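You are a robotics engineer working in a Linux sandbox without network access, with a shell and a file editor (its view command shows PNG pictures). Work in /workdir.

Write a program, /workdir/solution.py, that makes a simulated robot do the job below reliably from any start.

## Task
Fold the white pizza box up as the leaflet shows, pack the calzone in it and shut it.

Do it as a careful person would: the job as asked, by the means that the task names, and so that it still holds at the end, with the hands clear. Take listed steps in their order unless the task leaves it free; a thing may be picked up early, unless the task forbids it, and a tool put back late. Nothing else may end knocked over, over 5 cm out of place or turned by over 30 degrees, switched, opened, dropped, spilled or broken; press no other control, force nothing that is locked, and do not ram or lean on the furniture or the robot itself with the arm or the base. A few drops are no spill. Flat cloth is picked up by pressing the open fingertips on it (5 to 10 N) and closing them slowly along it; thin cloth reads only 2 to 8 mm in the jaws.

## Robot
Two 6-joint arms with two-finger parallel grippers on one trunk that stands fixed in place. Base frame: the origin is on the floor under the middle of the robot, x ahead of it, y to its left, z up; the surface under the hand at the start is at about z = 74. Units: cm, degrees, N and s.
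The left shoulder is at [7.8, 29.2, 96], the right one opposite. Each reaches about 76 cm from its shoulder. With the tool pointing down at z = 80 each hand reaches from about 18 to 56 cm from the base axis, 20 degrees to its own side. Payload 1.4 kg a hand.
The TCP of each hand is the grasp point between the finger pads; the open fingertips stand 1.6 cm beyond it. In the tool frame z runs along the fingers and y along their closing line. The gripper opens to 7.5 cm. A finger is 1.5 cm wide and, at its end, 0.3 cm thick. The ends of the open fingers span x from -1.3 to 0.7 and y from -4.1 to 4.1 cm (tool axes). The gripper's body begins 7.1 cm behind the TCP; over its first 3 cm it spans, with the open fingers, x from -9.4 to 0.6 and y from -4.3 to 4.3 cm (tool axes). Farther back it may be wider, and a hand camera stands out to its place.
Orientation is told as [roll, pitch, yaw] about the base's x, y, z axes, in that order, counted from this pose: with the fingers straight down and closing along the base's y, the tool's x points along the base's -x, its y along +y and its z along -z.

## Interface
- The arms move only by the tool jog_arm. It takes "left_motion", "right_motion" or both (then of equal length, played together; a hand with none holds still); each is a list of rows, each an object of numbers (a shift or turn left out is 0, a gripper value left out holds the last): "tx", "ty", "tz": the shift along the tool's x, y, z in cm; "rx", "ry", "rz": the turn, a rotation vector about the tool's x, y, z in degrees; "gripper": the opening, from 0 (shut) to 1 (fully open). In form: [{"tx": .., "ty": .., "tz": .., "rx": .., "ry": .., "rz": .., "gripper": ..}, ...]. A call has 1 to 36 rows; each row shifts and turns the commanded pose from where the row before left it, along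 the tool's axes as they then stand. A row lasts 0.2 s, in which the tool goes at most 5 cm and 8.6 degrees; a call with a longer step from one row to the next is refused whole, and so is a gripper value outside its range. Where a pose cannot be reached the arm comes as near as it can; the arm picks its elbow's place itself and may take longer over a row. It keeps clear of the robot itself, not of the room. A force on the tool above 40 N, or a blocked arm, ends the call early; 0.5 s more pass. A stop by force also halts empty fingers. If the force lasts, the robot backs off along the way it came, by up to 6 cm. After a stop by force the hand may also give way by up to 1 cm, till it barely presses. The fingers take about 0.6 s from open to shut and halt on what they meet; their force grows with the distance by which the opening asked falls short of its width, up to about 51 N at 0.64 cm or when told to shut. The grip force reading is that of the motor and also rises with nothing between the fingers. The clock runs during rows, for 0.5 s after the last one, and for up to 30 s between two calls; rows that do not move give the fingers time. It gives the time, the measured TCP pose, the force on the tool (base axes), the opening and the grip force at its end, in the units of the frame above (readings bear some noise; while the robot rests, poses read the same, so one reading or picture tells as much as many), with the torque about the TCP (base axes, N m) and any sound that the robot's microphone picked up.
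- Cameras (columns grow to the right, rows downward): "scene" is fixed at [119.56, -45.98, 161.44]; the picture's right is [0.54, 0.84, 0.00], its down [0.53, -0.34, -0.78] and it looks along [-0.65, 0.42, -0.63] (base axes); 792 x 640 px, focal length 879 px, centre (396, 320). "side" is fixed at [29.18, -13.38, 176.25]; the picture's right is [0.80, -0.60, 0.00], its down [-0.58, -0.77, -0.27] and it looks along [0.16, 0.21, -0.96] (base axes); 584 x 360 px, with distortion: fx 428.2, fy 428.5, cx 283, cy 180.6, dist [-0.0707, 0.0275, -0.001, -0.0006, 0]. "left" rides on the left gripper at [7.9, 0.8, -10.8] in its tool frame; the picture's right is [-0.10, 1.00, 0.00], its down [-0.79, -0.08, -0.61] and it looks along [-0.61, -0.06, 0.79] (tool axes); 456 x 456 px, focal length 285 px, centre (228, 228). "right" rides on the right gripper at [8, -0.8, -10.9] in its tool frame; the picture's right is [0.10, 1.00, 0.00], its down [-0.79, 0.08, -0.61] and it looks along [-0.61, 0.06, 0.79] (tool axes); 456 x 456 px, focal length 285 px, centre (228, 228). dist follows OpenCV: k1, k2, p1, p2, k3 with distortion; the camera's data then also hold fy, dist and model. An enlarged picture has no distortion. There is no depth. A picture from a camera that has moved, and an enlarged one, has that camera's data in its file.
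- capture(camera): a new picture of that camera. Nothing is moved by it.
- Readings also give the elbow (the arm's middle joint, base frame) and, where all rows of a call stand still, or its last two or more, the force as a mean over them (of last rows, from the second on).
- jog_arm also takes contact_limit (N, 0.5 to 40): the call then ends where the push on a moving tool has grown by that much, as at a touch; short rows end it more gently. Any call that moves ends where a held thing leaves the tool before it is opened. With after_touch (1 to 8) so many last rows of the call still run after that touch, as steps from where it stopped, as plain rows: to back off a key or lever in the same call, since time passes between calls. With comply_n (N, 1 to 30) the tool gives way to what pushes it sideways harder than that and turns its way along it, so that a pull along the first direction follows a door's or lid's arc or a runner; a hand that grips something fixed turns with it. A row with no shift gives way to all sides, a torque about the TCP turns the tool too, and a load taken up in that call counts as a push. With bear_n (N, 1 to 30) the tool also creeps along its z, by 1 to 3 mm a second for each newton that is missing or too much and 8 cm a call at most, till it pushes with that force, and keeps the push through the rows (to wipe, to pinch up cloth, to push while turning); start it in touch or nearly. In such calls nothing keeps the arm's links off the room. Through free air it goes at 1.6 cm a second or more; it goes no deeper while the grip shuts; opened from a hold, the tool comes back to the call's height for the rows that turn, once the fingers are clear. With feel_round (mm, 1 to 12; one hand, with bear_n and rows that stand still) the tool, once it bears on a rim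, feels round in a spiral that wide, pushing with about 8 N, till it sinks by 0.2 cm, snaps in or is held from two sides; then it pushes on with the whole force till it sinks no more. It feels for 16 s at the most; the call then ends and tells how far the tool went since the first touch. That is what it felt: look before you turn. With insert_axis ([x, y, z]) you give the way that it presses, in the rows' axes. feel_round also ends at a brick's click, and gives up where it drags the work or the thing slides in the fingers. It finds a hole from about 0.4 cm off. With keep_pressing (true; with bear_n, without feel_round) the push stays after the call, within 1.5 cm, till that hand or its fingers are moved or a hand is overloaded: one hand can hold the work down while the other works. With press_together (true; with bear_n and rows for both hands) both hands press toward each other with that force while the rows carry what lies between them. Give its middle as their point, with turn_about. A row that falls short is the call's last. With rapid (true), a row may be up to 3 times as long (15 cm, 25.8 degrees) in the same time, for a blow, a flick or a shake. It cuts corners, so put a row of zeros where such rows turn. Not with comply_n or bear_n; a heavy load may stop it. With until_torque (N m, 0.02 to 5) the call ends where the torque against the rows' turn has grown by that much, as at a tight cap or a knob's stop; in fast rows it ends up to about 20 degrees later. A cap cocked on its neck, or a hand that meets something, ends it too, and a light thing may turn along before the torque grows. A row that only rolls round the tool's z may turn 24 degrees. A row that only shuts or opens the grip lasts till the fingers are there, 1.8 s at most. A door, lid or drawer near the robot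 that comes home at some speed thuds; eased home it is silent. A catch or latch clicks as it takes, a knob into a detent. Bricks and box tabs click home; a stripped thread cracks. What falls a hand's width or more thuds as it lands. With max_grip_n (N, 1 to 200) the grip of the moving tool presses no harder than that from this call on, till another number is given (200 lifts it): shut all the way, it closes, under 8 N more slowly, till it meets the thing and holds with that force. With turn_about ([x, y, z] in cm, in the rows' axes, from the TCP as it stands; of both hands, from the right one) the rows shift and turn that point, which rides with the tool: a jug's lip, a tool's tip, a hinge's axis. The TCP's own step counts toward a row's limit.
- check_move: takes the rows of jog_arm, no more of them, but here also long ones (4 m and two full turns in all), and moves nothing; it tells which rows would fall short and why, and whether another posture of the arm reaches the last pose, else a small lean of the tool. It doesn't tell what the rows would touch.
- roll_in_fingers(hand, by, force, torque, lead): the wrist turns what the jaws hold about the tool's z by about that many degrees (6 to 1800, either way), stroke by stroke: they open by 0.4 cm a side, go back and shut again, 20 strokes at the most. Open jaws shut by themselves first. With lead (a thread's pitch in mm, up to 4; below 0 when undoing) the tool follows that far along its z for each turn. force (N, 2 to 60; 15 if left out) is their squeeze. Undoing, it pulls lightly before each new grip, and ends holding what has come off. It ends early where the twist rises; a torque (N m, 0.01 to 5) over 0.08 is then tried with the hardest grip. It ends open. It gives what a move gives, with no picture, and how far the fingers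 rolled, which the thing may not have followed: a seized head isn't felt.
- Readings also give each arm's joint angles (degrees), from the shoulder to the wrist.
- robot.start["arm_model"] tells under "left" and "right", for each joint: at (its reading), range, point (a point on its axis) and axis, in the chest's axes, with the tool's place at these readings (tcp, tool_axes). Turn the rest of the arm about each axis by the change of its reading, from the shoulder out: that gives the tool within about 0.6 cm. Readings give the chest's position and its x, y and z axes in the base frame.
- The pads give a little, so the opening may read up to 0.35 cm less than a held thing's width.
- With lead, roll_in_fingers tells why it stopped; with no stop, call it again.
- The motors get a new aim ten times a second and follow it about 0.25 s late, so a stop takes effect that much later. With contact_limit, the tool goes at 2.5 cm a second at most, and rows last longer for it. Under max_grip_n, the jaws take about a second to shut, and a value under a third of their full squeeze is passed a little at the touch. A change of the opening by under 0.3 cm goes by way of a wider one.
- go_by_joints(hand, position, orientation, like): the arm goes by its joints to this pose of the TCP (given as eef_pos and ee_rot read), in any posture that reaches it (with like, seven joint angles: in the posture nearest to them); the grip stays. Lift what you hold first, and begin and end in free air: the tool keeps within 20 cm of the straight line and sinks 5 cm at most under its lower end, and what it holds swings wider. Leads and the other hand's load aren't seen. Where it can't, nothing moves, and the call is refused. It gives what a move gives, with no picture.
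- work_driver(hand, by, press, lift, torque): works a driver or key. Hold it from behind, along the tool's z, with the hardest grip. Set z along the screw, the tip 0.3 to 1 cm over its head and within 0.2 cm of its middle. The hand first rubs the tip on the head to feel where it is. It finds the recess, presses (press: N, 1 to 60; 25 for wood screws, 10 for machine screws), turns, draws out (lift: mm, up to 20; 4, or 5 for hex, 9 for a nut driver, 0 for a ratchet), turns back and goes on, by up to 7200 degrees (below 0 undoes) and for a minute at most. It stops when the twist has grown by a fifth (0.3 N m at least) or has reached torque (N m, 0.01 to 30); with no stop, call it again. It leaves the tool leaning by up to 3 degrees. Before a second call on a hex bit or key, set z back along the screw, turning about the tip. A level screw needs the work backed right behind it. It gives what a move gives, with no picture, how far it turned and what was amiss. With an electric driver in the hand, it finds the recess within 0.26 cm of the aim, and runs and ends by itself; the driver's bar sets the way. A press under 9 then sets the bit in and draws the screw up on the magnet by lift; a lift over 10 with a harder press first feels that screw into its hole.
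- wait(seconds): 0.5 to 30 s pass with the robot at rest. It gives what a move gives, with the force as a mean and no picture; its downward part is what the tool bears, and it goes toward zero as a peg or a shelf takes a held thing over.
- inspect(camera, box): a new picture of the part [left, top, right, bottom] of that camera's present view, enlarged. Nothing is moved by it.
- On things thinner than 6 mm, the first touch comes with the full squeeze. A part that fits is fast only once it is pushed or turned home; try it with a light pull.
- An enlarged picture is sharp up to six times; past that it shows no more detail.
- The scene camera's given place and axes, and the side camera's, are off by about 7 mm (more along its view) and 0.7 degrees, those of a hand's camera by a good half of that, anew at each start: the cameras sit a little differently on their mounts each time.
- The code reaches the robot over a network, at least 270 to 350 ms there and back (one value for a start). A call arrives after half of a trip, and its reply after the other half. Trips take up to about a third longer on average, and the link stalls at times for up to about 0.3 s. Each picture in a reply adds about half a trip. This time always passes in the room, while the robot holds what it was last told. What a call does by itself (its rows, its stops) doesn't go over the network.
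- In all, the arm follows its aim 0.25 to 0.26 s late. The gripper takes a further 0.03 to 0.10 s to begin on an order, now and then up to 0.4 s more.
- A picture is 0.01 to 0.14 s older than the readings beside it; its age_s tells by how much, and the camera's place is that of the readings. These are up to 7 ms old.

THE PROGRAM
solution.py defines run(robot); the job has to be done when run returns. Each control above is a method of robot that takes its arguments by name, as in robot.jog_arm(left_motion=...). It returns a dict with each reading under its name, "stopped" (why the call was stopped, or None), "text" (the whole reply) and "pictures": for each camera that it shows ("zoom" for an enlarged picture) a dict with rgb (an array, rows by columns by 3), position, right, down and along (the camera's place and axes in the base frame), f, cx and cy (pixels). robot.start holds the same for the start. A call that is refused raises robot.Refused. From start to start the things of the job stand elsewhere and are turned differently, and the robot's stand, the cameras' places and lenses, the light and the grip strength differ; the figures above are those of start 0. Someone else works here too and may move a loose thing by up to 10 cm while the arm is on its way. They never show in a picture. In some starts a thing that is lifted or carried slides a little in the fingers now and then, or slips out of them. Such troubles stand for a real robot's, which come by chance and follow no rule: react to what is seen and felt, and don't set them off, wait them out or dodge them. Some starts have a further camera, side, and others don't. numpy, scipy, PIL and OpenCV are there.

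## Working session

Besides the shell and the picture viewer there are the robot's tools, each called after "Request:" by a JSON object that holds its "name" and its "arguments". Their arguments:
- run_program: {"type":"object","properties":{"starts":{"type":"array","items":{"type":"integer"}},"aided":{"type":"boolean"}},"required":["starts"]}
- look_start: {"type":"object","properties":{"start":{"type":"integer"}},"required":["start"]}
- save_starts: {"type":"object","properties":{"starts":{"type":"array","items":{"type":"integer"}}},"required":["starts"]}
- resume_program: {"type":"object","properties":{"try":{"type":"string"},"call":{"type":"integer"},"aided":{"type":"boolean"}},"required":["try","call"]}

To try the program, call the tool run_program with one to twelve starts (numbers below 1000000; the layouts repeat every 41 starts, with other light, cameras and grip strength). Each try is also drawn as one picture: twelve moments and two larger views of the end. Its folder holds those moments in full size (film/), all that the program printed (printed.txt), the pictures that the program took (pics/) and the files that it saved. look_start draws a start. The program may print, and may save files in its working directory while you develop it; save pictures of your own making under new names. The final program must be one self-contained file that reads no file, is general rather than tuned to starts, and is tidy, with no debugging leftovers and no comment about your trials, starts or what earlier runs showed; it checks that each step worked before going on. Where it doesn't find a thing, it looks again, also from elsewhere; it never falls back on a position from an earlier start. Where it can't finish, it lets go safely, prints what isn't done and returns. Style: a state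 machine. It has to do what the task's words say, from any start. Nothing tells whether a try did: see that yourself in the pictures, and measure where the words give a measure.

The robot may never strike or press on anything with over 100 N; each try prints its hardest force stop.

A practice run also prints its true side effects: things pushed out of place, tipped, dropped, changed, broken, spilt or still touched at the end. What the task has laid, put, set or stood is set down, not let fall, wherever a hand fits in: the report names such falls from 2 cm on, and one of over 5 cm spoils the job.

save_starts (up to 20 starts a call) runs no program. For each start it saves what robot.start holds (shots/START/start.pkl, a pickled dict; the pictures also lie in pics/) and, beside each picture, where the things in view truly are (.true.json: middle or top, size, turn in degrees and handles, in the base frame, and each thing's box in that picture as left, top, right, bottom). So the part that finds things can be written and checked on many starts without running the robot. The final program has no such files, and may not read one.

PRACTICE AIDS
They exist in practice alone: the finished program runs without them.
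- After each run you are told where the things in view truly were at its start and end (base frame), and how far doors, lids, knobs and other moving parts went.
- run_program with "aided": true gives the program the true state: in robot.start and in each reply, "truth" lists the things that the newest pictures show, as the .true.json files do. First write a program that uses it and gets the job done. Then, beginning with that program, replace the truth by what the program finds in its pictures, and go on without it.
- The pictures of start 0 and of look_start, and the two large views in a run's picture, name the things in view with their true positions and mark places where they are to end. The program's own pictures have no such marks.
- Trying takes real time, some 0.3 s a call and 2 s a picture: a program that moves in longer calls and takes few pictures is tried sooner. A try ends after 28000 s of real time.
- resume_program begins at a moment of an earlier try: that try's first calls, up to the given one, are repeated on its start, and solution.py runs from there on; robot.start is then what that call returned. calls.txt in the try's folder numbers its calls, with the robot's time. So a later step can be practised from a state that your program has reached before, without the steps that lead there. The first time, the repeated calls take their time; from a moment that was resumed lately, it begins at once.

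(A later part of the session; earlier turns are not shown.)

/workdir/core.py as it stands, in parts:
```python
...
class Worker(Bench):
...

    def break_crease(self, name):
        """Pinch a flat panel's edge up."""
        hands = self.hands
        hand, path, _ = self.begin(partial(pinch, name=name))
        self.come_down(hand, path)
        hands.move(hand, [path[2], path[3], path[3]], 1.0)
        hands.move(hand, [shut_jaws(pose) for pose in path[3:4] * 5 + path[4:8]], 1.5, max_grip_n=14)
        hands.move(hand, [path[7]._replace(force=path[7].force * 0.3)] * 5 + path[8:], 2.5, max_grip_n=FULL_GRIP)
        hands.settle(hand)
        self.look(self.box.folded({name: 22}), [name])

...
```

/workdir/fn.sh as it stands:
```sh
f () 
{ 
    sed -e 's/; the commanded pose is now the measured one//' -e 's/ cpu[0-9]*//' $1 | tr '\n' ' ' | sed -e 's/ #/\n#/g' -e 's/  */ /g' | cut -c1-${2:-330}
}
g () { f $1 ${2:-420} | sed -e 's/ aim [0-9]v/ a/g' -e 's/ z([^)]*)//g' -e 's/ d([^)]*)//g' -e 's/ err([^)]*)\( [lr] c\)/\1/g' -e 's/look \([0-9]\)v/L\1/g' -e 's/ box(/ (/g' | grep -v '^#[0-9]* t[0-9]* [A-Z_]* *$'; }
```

```bash
cd /workdir && for d in runs/095_start*; do echo "== $d"; grep break_crease $d/trace.txt | awk '{print}' | grep -E 'f\([-0 ]+-18\) w[0-6]|held' | sed -e 's/break_crease//' -e 's/f([-0 ]*-18)//' | cut -c1-90 | awk '{printf "%s | ", $0; if (NR%2==0) print ""} END {print ""}'; done
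```

```text
== runs/095_start247
74  r goal(-3.0 -16.6 3.2) lag(0.5 -0.3 2.2) rot(-3 -0 -1)  w2.31  | 101  r goal(-3.0 -16.6 3.1) lag(0.3 0.4 1.1) rot(-1 0 0)  w4.91  | 
111  r goal(-3.0 -16.6 3.0) lag(0.3 0.3 1.1) rot(-1 0 0)  w4.71  | 154  l goal(-9.8 0.0 2.8) lag(-0.4 -0.1 1.3) rot(1 2 1)  w4.15  | 
164  l goal(-9.8 -0.0 2.9) lag(-0.1 -0.1 1.0) rot(0 1 1)  w4.79  | 209  l goal(9.8 0.0 2.8) lag(0.4 -0.2 1.5) rot(0 -2 -1)  w3.76  | 
219  l goal(9.8 -0.0 2.9) lag(-0.0 -0.2 1.0) rot(0 -1 -0)  w4.76  | 520  l goal(-0.0 32.1 2.8) lag(0.3 0.6 1.5) rot(2 0 -0)  w3.77  | 
530  l goal(-0.0 32.1 2.8) lag(0.2 0.1 1.3) rot(1 0 -1)  w3.87  | 579  l goal(-8.6 21.5 3.0) lag(0.3 -0.1 1.3) rot(-1 0 0)  w3.81  | 
589  l goal(-8.6 21.5 2.9) lag(0.2 -0.4 1.6) rot(-2 0 1)  w2.97  | 698  l goal(8.6 27.5 3.1) lag(1.2 -0.1 2.2) rot(2 -4 -0)  w1.30  | 
710  l goal(8.6 21.5 2.9) lag(0.9 0.1 1.7) rot(2 -4 0)  w2.88  | 722  l goal(8.6 21.5 3.0) lag(0.8 0.1 1.8) rot(2 -4 1)  w2.66  | 
768  l goal(8.6 24.5 3.0) lag(0.5 0.0 1.2) rot(1 -2 -0)  w3.55  | 
== runs/095_start248
47  r goal(-0.0 -16.6 3.0) lag(0.3 0.5 0.9) rot(-0 -0 1)  w4.71  | 57  r goal(-0.0 -16.6 2.9) lag(0.3 0.6 0.8) rot(-0 -0 1)  w4.47  | 
68  l goal(-9.8 -3.0 3.0) lag(-0.2 -0.3 1.6) rot(0 2 2)  w3.61  | 78  l goal(-9.8 -3.0 3.0) lag(0.7 -0.2 1.2) rot(-0 1 2)  w4.86  | 
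155  l goal(9.8 0.0 3.0) lag(0.5 -0.2 2.2) rot(-0 -3 0)  w1.79  | 165  l goal(9.8 -0.0 3.0) lag(0.1 -0.3 1.0) rot(0 -2 -1)  w4.63  | 
455  l goal(-0.0 32.1 2.8) lag(0.2 0.9 1.3) rot(2 1 -1)  w4.11  | 504  l goal(-8.6 24.5 2.9) lag(-0.3 0.1 1.3) rot(0 1 1)  w3.69  | 
514  l goal(-8.6 24.5 2.8) lag(-0.3 0.2 1.3) rot(1 1 1)  w3.54  | 578  l goal(8.6 24.5 2.9) lag(0.9 -0.0 2.4) rot(2 -4 0)  w0.10  | 
588  l goal(8.6 24.5 2.9) lag(0.3 -0.1 1.5) rot(1 -3 -0)  w3.22  | 598  l goal(8.6 24.5 2.8) lag(0.2 0.1 1.1) rot(2 -2 -0)  w3.77  | 

== runs/095_start253
49  r goal(-2.9 -16.6 3.3) lag(0.7 -0.3 1.9) rot(-2 -1 0)  w3.36  | 62  r goal(-2.9 -16.5 3.3) lag(0.4 0.1 0.9) rot(-1 0 1)  w4.51  | 
73  l goal(-9.8 0.0 2.8) lag(-0.5 -0.1 1.7) rot(0 2 1)  w2.76  | 83  l goal(-9.8 -0.0 2.9) lag(-0.3 -0.0 1.2) rot(1 1 0)  w4.44  | 
93  l goal(-9.8 0.0 2.8) lag(0.3 0.1 1.1) rot(0 1 1)  w4.51  | 155  l goal(9.9 3.0 2.8) lag(-0.4 -0.2 1.0) rot(0 -1 -1)  w4.87  | 
474  r goal(3.0 32.1 3.0) lag(-0.5 -0.1 1.7) rot(1 1 1)  w3.43  | 484  r goal(3.0 32.1 3.1) lag(-0.2 -0.9 1.4) rot(-0 0 1)  w3.81  | 
534  r goal(-8.6 27.5 2.9) lag(-0.2 0.0 1.2) rot(0 2 -0)  w4.34  | 582  l goal(8.6 24.5 2.9) lag(-0.1 0.3 1.6) rot(0 -0 1)  w3.36  | 
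592  l goal(8.6 24.5 2.9) lag(-0.7 0.2 1.4) rot(0 0 2)  w3.85  | 
== runs/095_start255
67  l goal(2.9 -16.7 3.2) lag(0.5 0.2 0.8) rot(-2 0 1)  w4.10  | 80  l goal(0.0 -16.6 3.2) lag(0.5 -0.2 0.9) rot(-1 0 1)  w4.00  | 
108  l goal(-9.9 -0.0 3.2) lag(-0.5 -0.6 2.3) rot(-0 3 2)  w1.50  | 118  l goal(-9.9 0.0 3.2) lag(-0.3 -0.6 2.0) rot(-1 2 2)  w2.30  | 
128  l goal(-9.9 0.0 3.2) lag(0.3 -0.4 1.2) rot(-0 1 2)  w4.65  | 189  l goal(9.7 2.9 3.0) lag(-0.2 -0.3 1.1) rot(0 -1 -1)  w4.83  | 
232  l goal(9.8 3.0 3.0) lag(-0.2 -0.1 1.1) rot(1 -2 -1)  w4.42  | 534  l goal(-3.0 32.1 2.9) lag(0.2 -0.3 1.6) rot(2 1 -1)  w3.42  | 
544  l goal(-3.0 32.1 3.0) lag(0.3 0.1 1.3) rot(1 1 -0)  w3.65  | 607  l goal(-8.6 27.5 3.2) lag(-0.8 0.5 2.8) rot(1 4 -2)  w0.00  | 
626  l goal(8.6 27.5 2.8) lag(0.7 -0.1 1.2) rot(1 -2 0)  w4.35  | 683  l goal(-8.6 24.5 2.7) lag(-1.0 -0.2 1.6) rot(-0 3 -1)  w2.90  | 
693  l goal(-8.6 27.5 2.8) lag(-2.8 -3.0 3.7) rot(-5 9 -0)  w0.00  | 717  l goal(-8.6 24.5 2.9) lag(-0.3 -0.5 1.3) rot(-0 3 1)  w3.77  | 
727  l goal(-8.6 24.5 2.8) lag(-0.2 -0.0 1.0) rot(0 1 1)  w3.88  | 
== runs/095_start256
73  r goal(-3.0 -16.6 3.2) lag(0.3 0.1 1.3) rot(-2 0 1)  w4.83  | 83  r goal(-3.0 -16.6 3.1) lag(0.1 0.0 1.2) rot(-1 0 1)  w4.81  | 
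115  l goal(-9.8 -3.0 3.1) lag(-0.9 0.5 2.6) rot(4 3 3)  w0.04  | 125  l goal(9.9 -3.0 2.8) lag(0.6 0.0 1.2) rot(1 -3 -1)  w3.97  | 
135  l goal(9.8 -3.0 2.8) lag(0.8 -0.0 1.5) rot(1 -3 -1)  w3.15  | 145  l goal(9.8 -3.0 2.8) lag(0.5 0.1 0.9) rot(1 -2 -0)  w4.77  | 
204  l goal(-9.8 -3.0 3.0) lag(-0.3 0.1 1.9) rot(2 2 2)  w2.27  | 214  l goal(-9.8 -3.0 3.0) lag(-0.6 0.1 1.9) rot(2 2 2)  w2.10  | 
224  l goal(-9.8 -3.0 3.0) lag(-0.0 -0.0 0.8) rot(0 1 1)  w4.28  | 
== runs/095_start257
49  l goal(-0.0 -16.6 2.9) lag(0.1 0.5 0.7) rot(-0 -0 1)  w4.65  | 59  l goal(0.0 -16.6 2.9) lag(0.1 0.4 0.7) rot(-1 0 1)  w4.56  | 
95  l goal(-9.8 -0.0 3.3) lag(-0.4 -0.1 1.4) rot(-0 2 2)  w3.90  | 107  l goal(-9.9 0.0 3.2) lag(0.4 -0.1 0.9) rot(-0 0 1)  w4.80  | 
207  l goal(9.8 0.0 3.0) lag(0.1 -0.1 1.3) rot(1 -2 0)  w3.42  | 217  l goal(9.8 -0.0 3.0) lag(0.1 -0.1 1.0) rot(1 -2 -0)  w4.71  | 
509  l goal(0.0 32.1 3.0) lag(0.3 0.7 1.3) rot(1 -0 0)  w4.08  | 571  l goal(-8.6 27.5 3.2) lag(-1.1 0.3 2.3) rot(-0 4 -2)  w1.14  | 
592  l goal(8.6 24.5 2.8) lag(0.4 0.0 1.0) rot(1 -2 0)  w4.14  | 663  l goal(-8.6 24.5 3.0) lag(-0.2 -0.2 0.9) rot(-1 1 1)  w4.86  | 

== runs/095_start259
44  r goal(3.0 -16.6 3.1) lag(0.1 -0.0 1.3) rot(-1 -1 0)  w3.86  | 54  r goal(3.0 -16.6 3.0) lag(0.2 0.3 0.8) rot(-1 1 2)  w4.78  | 
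120  l goal(-9.9 -3.0 3.0) lag(0.0 0.1 1.6) rot(1 1 1)  w3.00  | 130  l goal(-9.8 -3.0 3.0) lag(0.7 0.2 0.9) rot(0 -0 0)  w4.80  | 
181  l goal(9.8 0.0 2.8) lag(0.5 0.1 1.2) rot(1 -2 -0)  w4.18  | 191  l goal(9.8 -0.0 2.9) lag(0.2 0.1 0.9) rot(0 -1 -0)  w4.76  | 
477  l goal(3.0 32.1 2.9) lag(-0.2 0.2 1.5) rot(1 2 -2)  w2.84  | 487  l goal(3.0 32.1 2.9) lag(0.0 0.2 1.0) rot(1 1 -1)  w3.90  | 
540  l goal(-8.6 24.5 2.7) lag(-0.0 0.0 0.9) rot(-0 1 -0)  w4.04  | 550  l goal(-8.6 24.5 2.7) lag(0.3 0.0 0.9) rot(-0 0 -0)  w4.18  | 
611  l goal(8.6 24.5 2.9) lag(0.3 0.1 1.3) rot(1 -2 0)  w3.82  | 621  l goal(8.6 21.5 2.9) lag(0.3 0.3 1.3) rot(1 -2 0)  w4.00  | 

== runs/095_start260
47  r goal(-3.0 -16.6 3.0) lag(0.1 0.5 0.8) rot(-0 0 -0)  w4.93  | 57  r goal(-3.0 -16.6 2.9) lag(0.1 0.4 0.8) rot(-0 -0 1)  w4.73  | 
81  l goal(-9.9 0.0 2.8) lag(-0.0 -0.3 1.2) rot(-0 1 1)  w4.20  | 91  l goal(-9.8 -0.0 2.8) lag(0.5 -0.2 1.0) rot(0 1 1)  w4.75  | 
137  l goal(9.9 0.0 3.0) lag(0.3 -0.0 1.6) rot(1 -2 0)  w3.14  | 147  l goal(9.8 0.0 3.0) lag(-0.0 -0.1 1.0) rot(0 -1 -1)  w4.72  | 
436  l goal(-0.0 32.2 2.7) lag(0.2 -0.1 1.3) rot(1 -0 -1)  w3.61  | 483  l goal(-8.6 24.5 2.7) lag(-0.4 -0.2 1.3) rot(0 2 2)  w2.97  | 
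501  l goal(-8.7 21.5 2.7) lag(0.1 -0.2 1.0) rot(-0 1 1)  w3.86  | 567  l goal(8.6 24.5 2.9) lag(0.9 0.0 1.2) rot(0 -2 1)  w3.80  | 
583  l goal(8.6 24.5 2.9) lag(0.3 0.2 1.3) rot(2 -1 0)  w3.77  | 
== runs/095_start262
47  l goal(3.0 -16.6 2.8) lag(0.0 -0.3 1.2) rot(-2 1 0)  w4.18  | 57  l goal(3.0 -16.6 2.8) lag(0.1 -1.2 2.3) rot(-4 1 0)  w1.02  | 
67  l goal(3.0 -16.6 2.8) lag(0.0 0.3 0.5) rot(0 1 0) f(0 0 0) w4.17 stopped in row 15 (le | 68  l goal(3.0 -16.6 2.8) lag(0.3 -1.4 2.6) rot(-6 0 -0)  w0.03  | 
81  l goal(0.0 -16.6 2.8) lag(0.1 0.2 0.6) rot(-0 -0 1)  w4.22  | 91  l goal(-9.8 0.0 3.0) lag(-0.0 -0.1 1.3) rot(-1 1 -0)  w3.55  | 
153  l goal(-9.8 3.0 3.0) lag(-0.6 -0.1 1.9) rot(-1 2 -2)  w2.02  | 163  l goal(-9.8 -0.0 2.9) lag(-0.1 -0.0 1.2) rot(-0 1 -1)  w3.86  | 
189  l goal(9.9 -3.0 3.1) lag(0.4 -0.1 1.8) rot(-2 -3 -0)  w2.52  | 213  l goal(-9.8 3.0 3.0) lag(0.5 0.2 1.1) rot(0 0 -1)  w4.73  | 

== runs/095_start265
46  r goal(-3.0 -16.5 3.0) lag(0.4 -0.0 1.2) rot(-1 -1 1)  w4.66  | 56  r goal(-2.9 -16.5 2.9) lag(0.4 0.3 0.8) rot(-0 -1 1)  w5.17  | 
68  l goal(-9.9 -0.0 3.0) lag(0.1 -0.3 1.7) rot(-0 1 2)  w3.40  | 78  l goal(-9.8 -0.0 3.0) lag(0.3 -0.3 1.2) rot(0 1 1)  w4.83  | 
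180  l goal(9.8 0.0 2.9) lag(0.6 0.1 1.1) rot(0 -3 1)  w4.90  | 190  l goal(9.8 -0.0 2.8) lag(0.3 0.2 1.0) rot(1 -2 -0)  w4.56  | 
487  l goal(-0.0 32.1 3.0) lag(0.2 -0.2 1.8) rot(2 -0 -1)  w2.99  | 497  l goal(0.0 32.1 3.1) lag(0.3 -0.3 1.4) rot(1 -1 -1)  w3.88  | 
544  l goal(-8.6 24.5 3.0) lag(-0.5 -0.2 1.6) rot(-0 3 2)  w3.09  | 565  l goal(8.6 24.5 2.8) lag(0.8 0.3 1.5) rot(1 -4 0)  w3.23  | 
575  l goal(8.6 24.5 2.9) lag(0.5 0.2 1.2) rot(1 -2 -0)  w3.94  | 633  l goal(-8.6 24.5 2.9) lag(0.0 0.2 1.1) rot(-0 1 2)  w4.28  | 

== runs/095_start267
68  r goal(-3.0 -16.5 3.1) lag(0.1 0.1 1.0) rot(-1 1 0)  w4.97  | 78  r goal(-2.9 -16.6 3.0) lag(0.1 0.1 1.0) rot(-1 0 0)  w4.78  | 
123  l goal(-9.8 -0.0 2.9) lag(-0.1 -0.2 1.6) rot(-0 1 2)  w3.58  | 133  l goal(-9.8 -0.0 2.8) lag(0.1 -0.2 1.1) rot(0 1 1)  w4.81  | 
179  l goal(9.8 -0.0 3.0) lag(-0.4 -0.2 1.1) rot(0 -2 -0)  w4.84  | 469  l goal(-0.0 32.1 2.9) lag(0.3 0.6 1.6) rot(3 1 -1)  w3.29  | 
479  l goal(-0.0 32.1 2.9) lag(0.2 0.5 1.2) rot(2 -0 -1)  w3.85  | 529  l goal(-8.5 24.4 2.9) lag(-0.2 -0.1 1.2) rot(-1 1 0)  w3.87  | 
539  l goal(-8.6 24.5 2.9) lag(-0.0 -0.2 1.5) rot(-1 1 -0)  w3.19  | 608  l goal(8.6 24.5 3.0) lag(1.1 -0.1 2.3) rot(1 -4 0)  w1.40  | 
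618  l goal(8.6 27.5 3.0) lag(0.7 0.1 1.4) rot(2 -3 -1)  w3.99  | 628  l goal(8.6 24.5 3.0) lag(0.5 0.1 1.2) rot(1 -2 0)  w3.94  | 

== runs/095_start272
46  r goal(-0.0 -16.6 3.1) lag(0.2 0.7 0.9) rot(-0 -0 1)  w4.62  | 56  r goal(-0.0 -16.6 3.0) lag(0.3 0.3 0.9) rot(-0 -1 1)  w4.35  | 
84  l goal(-9.8 -3.0 2.9) lag(-0.4 -0.1 1.5) rot(0 2 2)  w3.59  | 94  l goal(-9.8 -3.0 2.9) lag(0.3 -0.3 1.0) rot(-1 1 1)  w4.85  | 
136  l goal(9.8 0.0 2.8) lag(0.5 0.2 1.4) rot(1 -3 -0)  w3.77  | 146  l goal(9.8 -0.0 2.8) lag(0.0 0.0 0.9) rot(1 -2 0)  w4.76  | 
449  l goal(3.0 32.1 2.9) lag(0.1 0.5 1.2) rot(3 2 -2)  w4.12  | 459  l goal(3.0 32.1 2.8) lag(0.1 0.3 1.1) rot(2 0 -1)  w4.22  | 
509  l goal(-8.6 21.5 2.9) lag(-0.6 -0.2 1.7) rot(1 2 2)  w2.24  | 528  l goal(8.6 21.5 2.9) lag(1.0 -0.2 1.7) rot(1 -4 0)  w2.85  | 
538  l goal(8.6 24.5 3.0) lag(0.4 0.2 1.1) rot(1 -2 -0)  w3.63  | 590  l goal(-8.6 21.5 2.9) lag(-0.0 -0.0 1.5) rot(2 2 2)  w2.94  | 
600  l goal(-8.6 21.5 2.9) lag(-0.1 -0.1 1.2) rot(1 2 1)  w3.93  | 
```

```bash
cd /workdir && head -16 runs/095_start262/log.txt | cut -c1-200; cat src/b_arm.py; sed -n 44,50p runs/095_start262/calls.txt | cut -c1-300
```

```text
#0 t0 cpu0 SURVEY
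   calibrate box (35.5 16.3 -17.4) leaf [ 69.85  15.5  -98.48] board [ 54.4  -18.95 -46.88] edge None
#8 t7 cpu1 CALIBRATE
   crease_front box (35.2 16.4 -17.2) leaf [ 69.4   15.5  -98.48] board [ 53.95 -18.5  -48.75] edge (0, np.float64(20.5))
   gauge [ 0.05 -0.01 -0.1 ]
    scene (0.0 -0.1 -0.5 -0.3 0.1 0.2)
    side (0.1 -0.3 0.1 0.2 -0.1 0.1)
    left (-0.1 -0.0 -0.2 0.3 0.1 -0.6 0.0 0.3 0.0 0.0 0.0 -0.0 0.0 -0.1 -0.0 1.0 -2.5 -2.3)
    right (0.3 0.1 -0.0 0.0 0.0 0.3 -0.0 0.1 0.0 -0.0 -0.0 0.0 0.0 -0.0 -0.0 -0.4 -2.0 -0.4)
#41 t106 cpu10 CREASE_FRONT
   aim 1v l c0.4 z(-0.0 0.1 -1.0) d(0.2 0.1 -0.0)
   look 4v box(35.1 16.4 -17.4) iw=-1
#52 t137 cpu11 CREASE_FRONT
   aim 1v err(0.3 0.1 -0.0) l c0.4 z(-0.0 0.1 -1.0) d(0.2 0.1 -0.0)
   look 4v box(35.1 16.4 -17.6) iw=-1
#62 t160 cpu11 CREASE_FRONT


# ---------------------------------------------------------------- the arms

JOINTS = [0, 1, 3, 4, 5, 6]
MIDDLE = np.array([0, 0, 0, 0, 90.0, 0])
DOWN = np.diag([-1.0, 1.0, -1.0])
TIP = 1.6
NO_FORCE = np.zeros(3)
JAWS = 7.5
# Spots on the hand, in tool axes from the middle between the fingertips.
FINGERTIPS, HEEL = np.zeros(3), np.array([-9.2, 0, -8.9])
STIFFNESS = np.array([75, 75, 75, 13, 12, 10.0])
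# The robot takes an arm for blocked when a joint is about 10 degrees from where it is told to be.
MOST_STRAIN = 7.5
NEAREST_WRIST = 11.0
# How an arm stands beyond what its motors read: its turn and shift as a whole (degrees, cm) and its joints' offsets;
# the turn and shift that go with a degree's offset of each wrist joint; and the joints' sag, in degrees per N m.
USUAL_ERRORS = np.array([-0.07, -0.92, -0.1, 0.15, 0.03, -0.14, 0, 0.14, 0.35, 0, 0, 0])
WRIST_COUPLING = np.array([(0, 0, 0, 0.42, 0, -0.05), (0.05, 0.04, 0.24, 0, 0.16, 0), (0, 0, 0, 0, -0.07, 0)])
SAG = np.array([0, 0.05, -0.03, 0.56, 1.05, 0.6])
# Balls (x, y, z, radius) round the hand, in tool axes from the middle between the fingertips.
FINGER = np.array([(-0.2, 0, -0.6, 0.6), (-0.8, 0.2, -2.2, 1.2), (-1.7, 0.5, -4.4, 2.0), (-1.2, 0.8, -7.2, 1.8),
                   (-4.6, 0.8, -7.2, 1.8)])
PALM = np.array([(-1.6, 3.0, -10.3, 2.4), (-1.6, -3.0, -10.3, 2.4), (-7.2, 3.0, -10.3, 2.4), (-7.2, -3.0, -10.3, 2.4),
                 (-4.4, 0, -12.0, 3.6), (-4.4, 0, -17.5, 3.6), (1.5, 0, -14.5, 1.3), (4.8, 0, -14.0, 1.3),
                 (8.6, 0, -13.2, 2.2)])
LINK_RADII = np.array([4.5, 3.8, 4.6, 3.2, 3.2, 3.2, 3.2, 3.6, 4.4, 3.4, 3.4, 3.4, 3.4])
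RADII = np.r_[FINGER[:, 3], FINGER[:, 3], PALM[:, 3], LINK_RADII]
FINGER_BALLS = 2 * len(FINGER)


def hand_balls(tip, axes, gap):
    half = np.asarray(gap, float)[..., None, None] / 2 * Y
    finger = FINGER[:, :3] + half
    return tip[..., None, :] + np.concatenate([finger, finger * [1, -1, 1], PALM[:, :3] + 0 * half], -2) @ inverse(axes)


class Arm:
    """Kinematics of one arm. A pose is the point between the fingertips and the tool's axes."""

    def __init__(self, start, hand):
        self.name, model = hand, start['arm_model'][hand]
        mirror = np.sign(model['axis'][0][2])
        self.signs = np.array([mirror, 1, 1, 1, mirror, mirror])
        at = self.angles(model['at'])
        points = np.array(model['point'])[JOINTS] + start['chest position']
        self.limits = np.sort([self.angles(end) for end in np.transpose(model['range'])], 0).T
        self.foot = points[0] * [1, 1, 0]
        flat = (points - self.foot) @ turn(Z, at[0])
        upper, fore = flat[2] - flat[1], flat[3] - flat[2]
        self.shoulder = flat[1] * [1, 0, 1]
        self.upper, self.fore = np.linalg.norm(upper), np.linalg.norm(fore)
        self.bend = np.degrees(np.arctan2(fore[0], fore[2])) - at[1] - at[2]
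        pitch = at[1:4].sum()
        down = np.array([sin(pitch), 0, cos(pitch)])
        self.neck = (flat[4] - flat[3]) @ down
        wrist = points[3] + self.neck * apply(turn(Z, at[0]), down)
        self.hand = np.array(model['tool_axes']) @ (np.add(model['tcp'], start['chest position']) - wrist) + TIP * Z
        self.pivot = self.foot + Z * 90
        self.turned, self.shift, self.offsets = np.eye(3), np.zeros(3), np.zeros(6)

    def adopt(self, errors):
        """Take the arm to err by this much more than usual."""
        stand, self.offsets = np.split(USUAL_ERRORS + errors, 2)
        stand = stand + self.offsets[3:] @ WRIST_COUPLING
        self.turned = from_vector(stand[:3])
        self.shift = self.pivot + stand[3:] - self.turned @ self.pivot

    def nominal(self, points):
        """Where points of the arm would be if it stood as its model says."""
        return (points - self.shift) @ self.turned

    def angles(self, reading):
        """Joint readings, counted the same way round on both arms."""
        return MIDDLE + self.signs * (np.array(reading, float)[JOINTS] - MIDDLE)

    def chain(self, q):
        """Points on the six joint axes, the axes, and the pose."""
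        q = np.asarray(q, float)
        out, side = level(q[..., 0]), level(q[..., 0] + 90)

        def ray(angle):
            return out * sin(angle)[..., None] + Z * cos(angle)[..., None]

        pitch = q[..., 1:4].sum(-1)
        shoulder = self.foot + out * self.shoulder[0] + Z * self.shoulder[2]
        elbow = shoulder + self.upper * ray(q[..., 1])
        neck = elbow + self.fore * ray(q[..., 1] + q[..., 2] + self.bend)
        wrist = neck + self.neck * ray(pitch)
        axes = turn(Z, q[..., 0]) @ turn(Y, pitch - 180) @ turn(X, 90 - q[..., 4]) @ turn(Z, -q[..., 5]) @ DOWN
        points = np.stack([self.foot + 0 * out, shoulder, elbow, neck, wrist, wrist], -2)
        lines = np.stack([Z + 0 * out, side, side, side, ray(pitch + 90), axes[..., 2]], -2)
        tip = wrist + apply(axes, self.hand)
        return points @ self.turned.T + self.shift, lines @ self.turned.T, tip @ self.turned.T + self.shift, self.turned @ axes

    def pose(self, q):
        return self.chain(q)[2:]

    def solve(self, tip, axes):
        """Joint angles for poses, and how many degrees they keep from the nearest limit."""
        axes = self.turned.T @ axes
        wrist = self.nominal(tip) - apply(axes, self.hand) - self.foot
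        q1 = bearing(wrist)
        local = turn(Z, -q1) @ axes @ DOWN
        pitch = 180 + np.degrees(np.arctan2(local[..., 0, 2], local[..., 2, 2]))
        q5 = 90 + np.degrees(np.arcsin(np.clip(local[..., 1, 2], -1, 1)))
        q6 = -np.degrees(np.arctan2(local[..., 1, 0], local[..., 1, 1]))
        out = np.hypot(wrist[..., 0], wrist[..., 1]) - self.shoulder[0] - self.neck * sin(pitch)
        up = wrist[..., 2] - self.shoulder[2] - self.neck * cos(pitch)
        stretch = (out ** 2 + up ** 2 - self.upper ** 2 - self.fore ** 2) / (2 * self.upper * self.fore)
        elbow = np.degrees(np.arccos(np.clip(stretch, -1, 1)))
        q2 = np.degrees(np.arctan2(out, up) - np.arctan2(self.fore * sin(elbow), self.upper + self.fore * cos(elbow)))
        q3 = elbow - self.bend
        q = np.stack(np.broadcast_arrays(q1, q2, q3, pitch - q2 - q3, q5, q6), -1)
        room = np.minimum(q - self.limits[:, 0], self.limits[:, 1] - q).min(-1)
        room = np.minimum(room, 2 * (np.hypot(wrist[..., 0], wrist[..., 1]) - NEAREST_WRIST))
        return q, np.minimum(room, (elbow - 22) / 2 - 100 * np.maximum(stretch - 1, 0))

    def outreach(self, q):
        """By how much the wrist is farther out from the first joint's axis than it must be."""
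        return ((self.nominal(self.chain(q)[0][..., 4, :]) - self.foot) * level(q[..., 0])).sum(-1) - NEAREST_WRIST

    def balls(self, q, gap=0.0):
        """Middles of the balls that enclose the arm; their radii are RADII."""
        points, lines, tip, axes = self.chain(q)
        shoulder, elbow, neck, wrist = (points[..., k, :] for k in range(1, 5))
        fore = unit(neck - elbow)
        crook = neck - self.fore * cos(self.bend) * (
            fore * cos(self.bend) - np.cross(lines[..., 2, :], fore) * sin(self.bend))
        links = [wrist - 6.0 * lines[..., 4, :], (neck + wrist) / 2 - 4.0 * lines[..., 4, :]]
        links += [neck + (crook - neck) * share for share in (0, 0.2, 0.4, 0.6, 0.8, 1.0)]
        links += [elbow + (shoulder - elbow) * share for share in (0, 0.2, 0.4, 0.6, 0.8)]
        return np.concatenate([hand_balls(tip, axes, gap), np.stack(links, -2)], -2)

    def load(self, q):
        """Torque of the arm's own weight on each joint, N m."""
        points, lines, tip, axes = self.chain(q)
        middles = [(points[..., 1, :] + points[..., 2, :]) / 2, (points[..., 2, :] + points[..., 3, :]) / 2,
                   points[..., 4, :], points[..., 4, :], tip + apply(axes, [-4, 0, -12.6])]
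        total = 0
        for link, (mass, middle) in enumerate(zip((1.3, 0.9, 0.4, 0.4, 0.75), middles), 1):
            torque = np.sum(lines * np.cross(middle[..., None, :] - points, -0.0981 * mass * Z), -1)
            total = total + torque * (np.arange(6) <= link)
        return total

    def error(self, q):
        """True joint angles less those that the motors read."""
        return self.offsets + SAG * self.load(q)

    def levers(self, q, spot=FINGERTIPS):
        """How far a spot on the hand moves for a turn of each joint, cm per radian."""
        points, lines, tip, axes = self.chain(q)
        return np.cross(lines, (tip + apply(axes, spot))[..., None, :] - points)

    def give(self, q):
        """How far a force moves the fingertips, cm per N."""
        levers = self.levers(q)
        return levers.T @ (levers / STIFFNESS[:, None]) / 100

    def strain(self, q, force, spot=FINGERTIPS):
        """By how many degrees the joints give when a spot on the hand presses with this force."""
        return np.degrees(apply(self.levers(q, spot), force) / 100 / STIFFNESS)

    def told(self, q, force=NO_FORCE, spot=FINGERTIPS):
        """The joint angles to ask for, so that the arm truly stands at these and presses with this force."""
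        strain = self.strain(q, force, spot)
        strain = strain / np.maximum(np.abs(strain).max(-1, keepdims=True) / MOST_STRAIN, 1)
        return np.clip(q - self.error(q) + strain, *self.limits.T)

    def guarded(self, q, gap, force):
        """The arm's balls where the robot's own guard takes them to be."""
        return self.nominal(self.balls(self.told(q, force), gap))

    def shells(self, q, gap, force=NO_FORCE):
        """The arm's balls where they truly are and where they are taken to be."""
        return np.stack([self.balls(q, gap), self.guarded(q, gap, force)], -3)


def arm_gap(these, those, radii=RADII):
    """The least distance between two arms' shells; leading dimensions broadcast."""
    these, those = (np.float32(shells - [30, 0, 95]) for shells in (these, those))
    squares = (these ** 2).sum(-1)[..., None] + (those ** 2).sum(-1)[..., None, :] - 2 * these @ inverse(those)
    return (np.sqrt(np.abs(squares)) - np.float32(radii[:, None] + radii)).min((-1, -2, -3))
44 119.5 s capture
45 121.2 s jog_arm
46 123.8 s jog_arm
47 132.4 s jog_arm
48 137.3 s jog_arm
49 137.6 s capture
50 138.1 s capture
```

```bash
cd /workdir && . ./fn.sh; g runs/095_start255/log.txt 330 | tail -14; grep -E 'pick_up|pack' runs/095_start255/trace.txt | cut -c1-220; grep -n 'stopped' runs/095_start255/log.txt | cut -c1-200; cat runs/095_start255/printed.txt | tail
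```

```text
#631 t1272 FOLD_WINGS goal (61.3 4.0 82.1) 2s carry a l c1.2 L4 (61.0 3.3 81.6) a r c0.7 a l c0.1 L4 (60.9 3.3 81.7) rlw=100
#668 t1356 FOLD_WINGS goal (60.9 19.3 97.7) 0s carry a l c1.2 L4 (60.5 18.9 96.8) a l c0.0 L4 (60.5 18.7 97.3) llw=1
#688 t1402 FOLD_WINGS a l c0.5 L6 (56.2 23.4 101.7) llw=1
#700 t1424 FOLD_WINGS goal (62.2 25.4 89.7) 0s carry a l c0.8 L4 (62.0 25.4 89.9) iw=92 a l c0.3 L4 (61.9 25.5 89.4) wt=87 llw=17
#722 t1467 FOLD_WINGS a l c0.0 L4 (62.1 25.8 87.0) llw=32
#732 t1489 FOLD_WINGS a l c0.1 a r c0.7 L4 (62.1 25.8 87.0) llw=97
#776 t1568 RAISE_LID goal (54.1 13.8 111.0) 15s carry a l c0.7 L4 (54.6 13.8 110.9) a l c0.2 !! 793 ['stopped in row 5 (left hand): the force on the tool passed its limit at 40 N (the readings are from after the stop)'] T
#793 t1616 RECOVER L4 (54.6 13.8 110.9) 
#798 t1619 RAISE_LID a l c0.2 a r c2.4 L4 (54.6 13.7 111.0) bw=12 l=-3 llw=94
#815 t1655 PACK calzone (60.1 -15.0 75.2 172.0) ([60.4, -15.1, 76.7], 172.0) calzone (60.4 -15.1 75.2 169.7) ([60.4, -15.1, 76.7], 172.0) calzone (60.2 -15.1 75.2 170.2) ([60.4, -15.1, 76.7], 172.0) !! 833 ['stopped in row 11 (left hand): the held thing left the tool'] L4 (53.5 16.2 117.3) lbe=91
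#838 t1688 PACK calzone (50.1 12.0 74.3 3.3) ([50.1, 12.1, 75.6], 177.0) calzone (50.5 12.0 74.3 -1.9) ([50.1, 12.1, 75.6], 177.0) calzone (50.5 12.0 74.3 -2.3) ([50.1, 12.1, 75.6], 177.0) L4 (53.5 16.2 117.3) lbe=82
#861 t1716 PACK calzone (53.9 16.1 74.3 8.9) ([53.7, 16.0, 75.6], -173.0)
#865 t1716 SHUT_LID goal (43.5 16.2 173.3) 6s carry a l c0.0 L4 (43.6 16.5 173.8) rs=89 a l c0.8 a r c1.0 L4 Elf-11 Ellw-4 Elbe-6 Erlw-10 BAD (43.3 17.2 170.9) bw=88 l=94 lf=85 lbe=87
#954 t1833 FINISH L4 Elf-12 Ellw-4 Elbe-12 Erlw-10 Erbe-14 BAD (43.4 17.3 170.9) bw=88 lbe=90 The box is folded, the calzone is in it and the lid is shut. END t1842 calls 960 pics 382 
826 pick_up l goal(-27.6 6.8 5.6) lag(0.2 0.1 -0.1) rot(1 -0 -0) f(0 0 0) w7.50 | fw90 wt87 iw92 bw12 l-3 lf63 ls90 llw94 lfe90 lbe94 rs90 rlw100 rfe90 rbe90 b(0.0 0.0 0.1) cz[60.4, -15.1, 76.7] 172.0 tip(58.4 -14.7 79.7
828 pick_up l goal(-28.7 6.0 2.9) lag(0.1 -0.4 0.1) rot(0 0 0) f(0 0 0) w7.50 | b(0.0 0.0 0.1) cz[60.4, -15.1, 76.7] 172.0 tip(59.0 -15.4 76.8) 
830 pick_up l goal(-28.7 6.0 2.9) lag(-0.1 -0.4 0.8) rot(-0 1 0) f(0 0 -2) w4.95 | b(0.0 0.0 0.1) cz[60.5, -15.7, 76.7] 170.0 tip(58.9 -15.2 76.1) 
832 pick_up l goal(-25.9 8.1 10.1) lag(-0.3 -0.2 1.6) rot(-1 2 1) f(0 0 0) w4.88 | b(0.0 0.0 0.1) cz[57.3, -13.5, 80.7] 177.0 tip(56.0 -13.1 82.5) 
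848 pick_up l goal(-2.2 4.8 3.9) lag(0.4 -0.0 -0.5) rot(1 -1 -0) f(0 0 0) w7.50 | lbe91 b(0.0 0.1 0.3) cz[50.1, 12.1, 75.6] 177.0 tip(50.4 11.6 78.4) 
850 pick_up l goal(-2.4 4.4 0.9) lag(-0.2 -0.1 -0.1) rot(-0 0 -0) f(0 0 0) w7.50 | lbe86 b(0.0 0.1 0.3) cz[50.1, 12.0, 75.6] 177.0 tip(50.5 12.1 75.0) 
852 pick_up l goal(-2.4 4.4 0.9) lag(-0.4 -0.3 0.4) rot(-1 1 0) f(0 0 -2) w5.25 | bw15 lbe82 b(0.0 0.1 0.3) cz[50.1, 12.1, 75.6] 177.0 tip(50.3 12.2 74.5) 
854 pick_up l goal(-1.8 5.6 8.8) lag(-0.9 -0.3 1.1) rot(-1 1 0) f(0 0 0) w5.25 | b(0.0 0.1 0.3) cz[48.6, 12.7, 82.7] 178.0 tip(48.7 12.7 81.7) 
856 pack l goal(-0.1 -0.3 0.9) lag(0.1 0.1 -0.2) rot(-0 0 1) f(0 0 0) w5.25 
857 pack l goal(-0.1 -0.3 10.4) lag(0.2 0.2 0.2) rot(-0 0 0) f(0 0 0) w7.45 
37:  !! 163 ['stopped in row 1 (left hand): the force on the tool passed its limit at 40 N (the readings are from after the stop); the commanded pose is now the measured one']
38:Trouble while raising the side walls: a hand was stopped: stopped in row 1 (left hand): the force on the tool passed its limit at 40 N (the readings are from after the stop); the commanded pose is 
176:  !! 793 ['stopped in row 5 (left hand): the force on the tool passed its limit at 40 N (the readings are from after the stop); the commanded pose is now the measured one']
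177:Trouble while raising the back wall and the lid: the left hand was stopped: stopped in row 5 (left hand): the force on the tool passed its limit at 40 N (the readings are from after the stop); the
189:  !! 833 ['stopped in row 11 (left hand): the held thing left the tool; the commanded pose is now the measured one']
```

```bash
cd /workdir && . ./fn.sh; g runs/095_start256/log.txt 300 | tail -32;  grep -n 'stopped' runs/095_start247/log.txt runs/095_start253/log.txt | cut -c1-230
```

```text
#0 t0 SURVEY calibrate box (27.2 19.9 73.6) leaf [ 49.15 41.15 -44.22] board [47.2 -1.85 52.5 ] edge None
#8 t7 CALIBRATE !! 23 ["left hand out of reach, approached as far as the arm can: row 15 (row 15: the arm would meet the robot's body; short by 1.5 cm and 4.0 degrees)"] crease_front box (26.8 20.0 73.7) leaf [ 48.7 41.15 -44.22] board [46.75 -1.4 52.5 ] edge (45, np.float64(15.5)) gauge [ 0.05 -0.2
#39 t98 CREASE_FRONT goal (26.8 24.0 53.7) 0s slide a l c0.3 L6 (24.9 21.5 70.2) a r c2.9 L4 (25.2 21.4 70.4) iw=16
#78 t163 CREASE_FRONT a r c2.9 L4 (25.4 21.4 70.4) iw=27
#88 t182 RAISE_SIDES goal (29.4 21.4 54.4) 1s slide a l c0.3 L4 (27.1 21.0 66.5) a l c9.0 L4 (27.4 21.8 68.3) ls=0
#120 t246 RAISE_SIDES a l c0.9 L4 (27.5 21.9 68.4) rs=8
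#130 t269 RAISE_SIDES a l c0.5 L4 (26.9 21.0 67.4) rs=16
#140 t291 RAISE_SIDES a l c0.9 L4 (26.3 20.1 66.4) rs=26
#150 t312 RAISE_SIDES a r c2.1 a l c1.3 L4 (26.2 20.0 67.3) rs=95 rfe=-40 rbe=-40
#189 t392 RAISE_SIDES goal (32.2 24.0 43.3) 1s carry a l c0.0 L4 (32.1 23.6 43.8) rs=84 a l c1.8 L4 (32.1 23.8 44.0) ls=5
#209 t440 RAISE_SIDES a l c1.8 L4 (32.4 24.4 44.6) ls=8
#219 t463 RAISE_SIDES a l c1.7 L4 (32.8 24.9 44.3) ls=23
#229 t484 RAISE_SIDES goal (26.8 18.9 72.3) 4s carry a l c0.0 L4 (26.8 19.1 72.4) a l c0.3 a r c1.0 L7 Elbe+9 (26.8 19.4 72.3) ls=87 lfe=-11 lbe=-13
#276 t588 FOLD_EARS a Elbe+9 l c2.8 a err(-0.1 0.3 -0.2) Elbe+9 r c3.6 L4 Elbe+8 (26.8 19.6 72.5) ls=76 lfe=94 rfe=-38
#314 t652 FOLD_EARS a Elbe+8 r c4.0 a Elbe+8 l c2.5 Trouble while folding the ears in: an ear has jammed
#339 t693 RECOVER L9 Elbe+8 (24.4 15.4 75.6) rs=91 rfe=4 rbe=-39
#353 t716 FOLD_EARS goal (42.4 21.4 59.6) 2s carry a Elbe+8 l c0.5 L4 err(0.2 0.3 0.3) Els-5 Elbe+7 (41.9 21.3 60.2) ls=84 a err(0.5 0.6 -1.6) Els-4 Elbe+7 r c10.0 a Eiw-9 Elbe+6 l c3.2 d(-0.4 0.
#400 t809 FOLD_EARS goal (31.8 21.8 37.7) 1s carry a l c0.0 L4 (32.0 22.4 40.0) ls=88 rbe=-35 a r c1.2 a l c1.6 L4 (32.0 22.4 40.1) rs=82 rfe=93
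#448 t907 FOLD_EARS goal (30.0 18.4 56.1) 1s carry a l c0.0 L4 (29.9 18.4 56.2) a r c2.8 a l c3.3 L4 (30.1 18.5 55.5) rs=82 rbe=96
#493 t995 SQUARE_SIDES a l c0.1 L4 (30.3 19.2 56.5) ls=88
#503 t1014 SQUARE_SIDES a l c0.4 L4 (29.9 18.6 55.3) rs=92
#512 t1027 RAISE_FRONT Trouble while raising the front wall: there is no place for the box where the arms reach it
#512 t1027 RECOVER L4 (29.9 18.6 55.3) 
#516 t1027 RAISE_FRONT Trouble while raising the front wall: there is no place for the box where the arms reach it
#516 t1027 RECOVER L4 (29.9 18.5 55.3) 
#520 t1027 RAISE_FRONT Trouble while raising the front wall: there is no place for the box where the arms reach it
#520 t1027 RECOVER L4 (29.9 18.6 55.3) 
#524 t1027 RAISE_FRONT Trouble while raising the front wall: there is no place for the box where the arms reach it
#524 t1027 RECOVER L4 (29.9 18.5 55.3) 
#528 t1027 RAISE_FRONT Trouble while raising the front wall: there is no place for the box where the arms reach it STOPPED END t1027 calls 528 pics 185 
runs/095_start247/log.txt:101:  !! 506 ['stopped in row 9 (right hand): the force on the tool passed its limit at 40 N (the readings are from after the stop); the commanded pose is now the measured one']
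runs/095_start247/log.txt:176:  !! 849 ['stopped in row 6 (right hand): the held thing left the tool; the commanded pose is now the measured one']
runs/095_start253/log.txt:32:  !! 145 ['stopped in row 13 (left hand): the force on the tool passed its limit at 40 N (the readings are from after the stop); the commanded pose is now the measured one']
runs/095_start253/log.txt:33:Trouble while raising the side walls: the left hand was stopped: stopped in row 13 (left hand): the force on the tool passed its limit at 40 N (the readings are from after the stop); the commanded pose
runs/095_start253/log.txt:89:  !! 440 ['stopped in row 1 (left hand): the held thing left the tool; the commanded pose is now the measured one']
runs/095_start253/log.txt:90:  !! 442 ['stopped in row 2 (left hand): the held thing left the tool; the commanded pose is now the measured one']
```

```bash
cd /workdir && cat src/c_box.py | sed -n 1,60p; grep -h 'CREASE_FRONT' -m1 runs/095_start{247,248,253,255,256,262}/log.txt; sed -n 155,166p runs/095_start255/trace.txt | cut -c1-150; grep -E '^(16[0-3]|79[0-3]) ' runs/095_start255/trace.txt | cut -c1-200; grep -E '^(14[0-5]) ' runs/095_start253/trace.txt | cut -c1-200;  grep -E '^(50[2-6]) ' runs/095_start247/trace.txt | cut -c1-200
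```

```text
# ---------------------------------------------------------------- the box

CARD = 0.3
SIDES = {'left': -1, 'right': 1}
ENDS = {'front': -1, 'back': 1}
# A panel hangs on its parent at a point, reaches out from it in a direction and has an outline. All are
# given in the flat blank: from the middle of the base, u to the right and v toward the lid.
Panel = namedtuple('Panel', 'parent hinge out outline')
Block = namedtuple('Block', 'middle axes half')


def blank_panels():
    def whole(half):
        return half + [(-u, v) for u, v in reversed(half)]

    panels = {
        'base': Panel(None, (0, 0), (0, -1), whole([(8.65, -9.15), (8.65, 9.15)])),
        'front wall': Panel('base', (0, -9.15), (0, -1), whole([(8.82, -14.46), (8.82, -9.15)])),
        'wall top': Panel('front wall', (0, -14.46), (0, -1), whole([(8.42, -15.12), (8.42, -14.46)])),
        'inner wall': Panel('wall top', (0, -15.12), (0, -1), whole(
            [(3.0, -20.37), (3.25, -20.7), (6.3, -20.7), (6.55, -20.37), (8.13, -20.37), (8.42, -15.12)])),
        'back wall': Panel('base', (0, 9.15), (0, 1), whole([(8.7, 9.15), (8.7, 14.46)])),
        'lid': Panel('back wall', (0, 14.46), (0, 1), whole([(8.33, 14.46), (8.33, 31.79)])),
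        'lid flap': Panel('lid', (0, 31.79), (0, 1), whole([(7.7, 31.85), (6.56, 36.25)]))}
    wing = [(8.2, 15.0), (9.03, 15.15), (10.07, 15.83), (11.03, 16.94), (11.9, 18.4), (12.74, 19.95), (12.74, 29.4),
            (8.2, 31.2)]
    ear = [(9.05, 8.82), (13.83, 8.82), (13.83, 12.8), (12.85, 14.8), (9.05, 14.8)]
    for side, s in SIDES.items():
        panels[f'{side} side'] = Panel('base', (8.65 * s, 0), (s, 0),
                                       [(8.65 * s, -8.9), (13.98 * s, -8.9), (13.98 * s, 8.9), (8.65 * s, 8.9)][::s])
        panels[f'{side} lid wing'] = Panel('lid', (8.2 * s, 24.5), (s, 0), [(u * s, v) for u, v in wing][::s])
        for end, e in ENDS.items():
            panels[f'{side} {end} ear'] = Panel(f'{side} side', (8.65 * s, 8.82 * e), (0, e),
                                                [(u * s, v * e) for u, v in ear][::s * e])
    return {name: Panel(p.parent, np.r_[p.hinge, 0.0], np.r_[p.out, 0.0], np.array([(u, v, 0) for u, v in p.outline]))
            for name, p in panels.items()}


PANELS = blank_panels()


def width(name):
    """How far a panel reaches from its crease."""
    panel = PANELS[name]
    return ((panel.outline - panel.hinge) @ panel.out).max()


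def carried_by(name):
    """A panel and all that hang on it."""
    return [name] + [other for child, p in PANELS.items() if p.parent == name for other in carried_by(child)]


FRONT = carried_by('front wall')
LATCHED = {'front wall': 90, 'wall top': 80, 'inner wall': 100, 'left side': 90, 'right side': 90,
           'left front ear': 90, 'right front ear': 90}


class Box:
#42 t107 cpu10 CREASE_FRONT
#42 t98 cpu10 CREASE_FRONT
#41 t103 cpu10 CREASE_FRONT
#41 t96 cpu10 CREASE_FRONT
#39 t98 cpu9 CREASE_FRONT
#41 t106 cpu10 CREASE_FRONT
343 fold_ears r goal(-10.6 -13.3 1.5) lag(0.5 -0.4 0.0) rot(-0 -1 -0) f(-0 0 0) w0.00 
344 fold_ears r goal(-10.6 -13.3 1.5) lag(0.1 -0.2 -0.0) rot(-0 0 -0) f(0 0 -0) w0.00 
345 fold_ears r goal(-9.0 -13.6 1.9) lag(0.3 -0.4 0.2) rot(-0 -1 -0) f(0 0 -0) w0.00 
346 fold_ears r goal(-7.1 -13.0 2.2) lag(0.6 -0.2 0.2) rot(-0 -1 -0) f(-0 0 0) w0.00 
347 fold_ears r goal(-7.1 -13.0 2.2) lag(0.2 -0.2 0.0) rot(-0 -0 -0) f(0 0 0) w0.00 
348 fold_ears r goal(-5.6 -11.7 2.5) lag(0.3 0.2 0.1) rot(0 -0 0) f(0 0 0) w0.00 
349 fold_ears r goal(-4.9 -10.2 2.6) lag(0.3 -0.1 0.3) rot(0 -0 -0) f(0 1 -0) w0.00 
350 fold_ears r goal(-4.7 -8.7 2.7) lag(0.4 -0.0 0.4) rot(-0 -1 -0) f(-0 1 -0) w0.00 
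351 fold_ears r goal(-4.7 -8.7 2.7) lag(-0.0 -0.1 0.2) rot(-0 -0 0) f(-0 1 0) w0.00 
352 fold_ears r goal(-4.9 -7.2 2.6) lag(0.2 -0.0 0.3) rot(-0 -1 -0) f(-1 0 1) w0.00 
353 fold_ears r goal(-5.8 -5.9 2.5) lag(0.2 0.1 0.4) rot(-0 -1 0) f(-2 -0 1) w0.00 
354 fold_ears r goal(-6.9 -4.9 2.3) lag(0.1 0.5 0.1) rot(1 -1 1) f(-2 -1 1) w0.00 
160 sweep r goal(-6.3 -0.0 3.4) lag(-0.1 0.0 -0.2) rot(0 0 0) f(6 0 -1) w0.00 
161 sweep r goal(-5.6 -0.0 2.7) lag(0.1 0.0 -0.6) rot(-1 0 -0) f(5 1 -2) w0.00 
162 sweep r goal(-5.6 -0.0 2.7) lag(-0.1 0.1 -0.4) rot(-0 0 -0) f(8 2 -4) w0.00 
163 sweep r goal(-5.0 -0.0 1.8) lag(0.3 -0.6 -2.1) rot(-2 2 -2) f(0 0 0) w0.00 stopped in row 1 (left hand): the force on the tool passed its limit at 40 N (the readings are from after the stop); the 
792 raise_lid l goal(-0.0 2.0 3.3) lag(0.1 -0.1 -0.4) rot(-0 -0 0) f(0 0 0) w0.00 
793 raise_lid l goal(-0.0 2.0 0.3) lag(-0.2 -0.1 0.0) rot(-0 0 -0) f(0 0 0) w0.00 stopped in row 5 (left hand): the force on the tool passed its limit at 40 N (the readings are from after the stop); t
143 break_crease l goal(10.8 0.0 2.1) lag(-0.1 0.3 -0.2) rot(0 0 -0) f(0 0 0) w7.49 
144 break_crease l goal(10.8 0.0 0.1) lag(-0.1 -0.2 0.2) rot(-1 1 0) f(0 0 -18) w7.49 
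145 break_crease l goal(9.9 0.0 2.8) lag(-1.3 -0.4 1.3) rot(-2 -21 0) f(0 0 0) w5.49 stopped in row 13 (left hand): the force on the tool passed its limit at 40 N (the readings are from after the stop
502 roll_front r goal(-5.0 -8.7 2.0) lag(0.6 0.1 -0.5) rot(0 -2 0) f(0 0 -31) w1.32 
503 roll_front r goal(-5.0 -8.7 2.0) lag(-0.7 -0.2 -0.3) rot(-3 2 -2) f(0 0 0) w1.10 
504 roll_front r goal(-5.0 -8.7 2.0) lag(-0.5 0.0 0.4) rot(-1 2 -3) f(0 0 -31) w1.18 
505 roll_front r goal(-5.0 -8.7 2.0) lag(-0.3 -0.2 0.2) rot(-1 1 -2) f(0 0 -31) w1.45 
506 roll_front r goal(-5.0 -8.7 2.0) lag(-2.4 -0.5 0.9) rot(-6 7 -4) f(0 0 0) w1.87 stopped in row 9 (right hand): the force on the tool passed its limit at 40 N (the readings are from after the stop)
```

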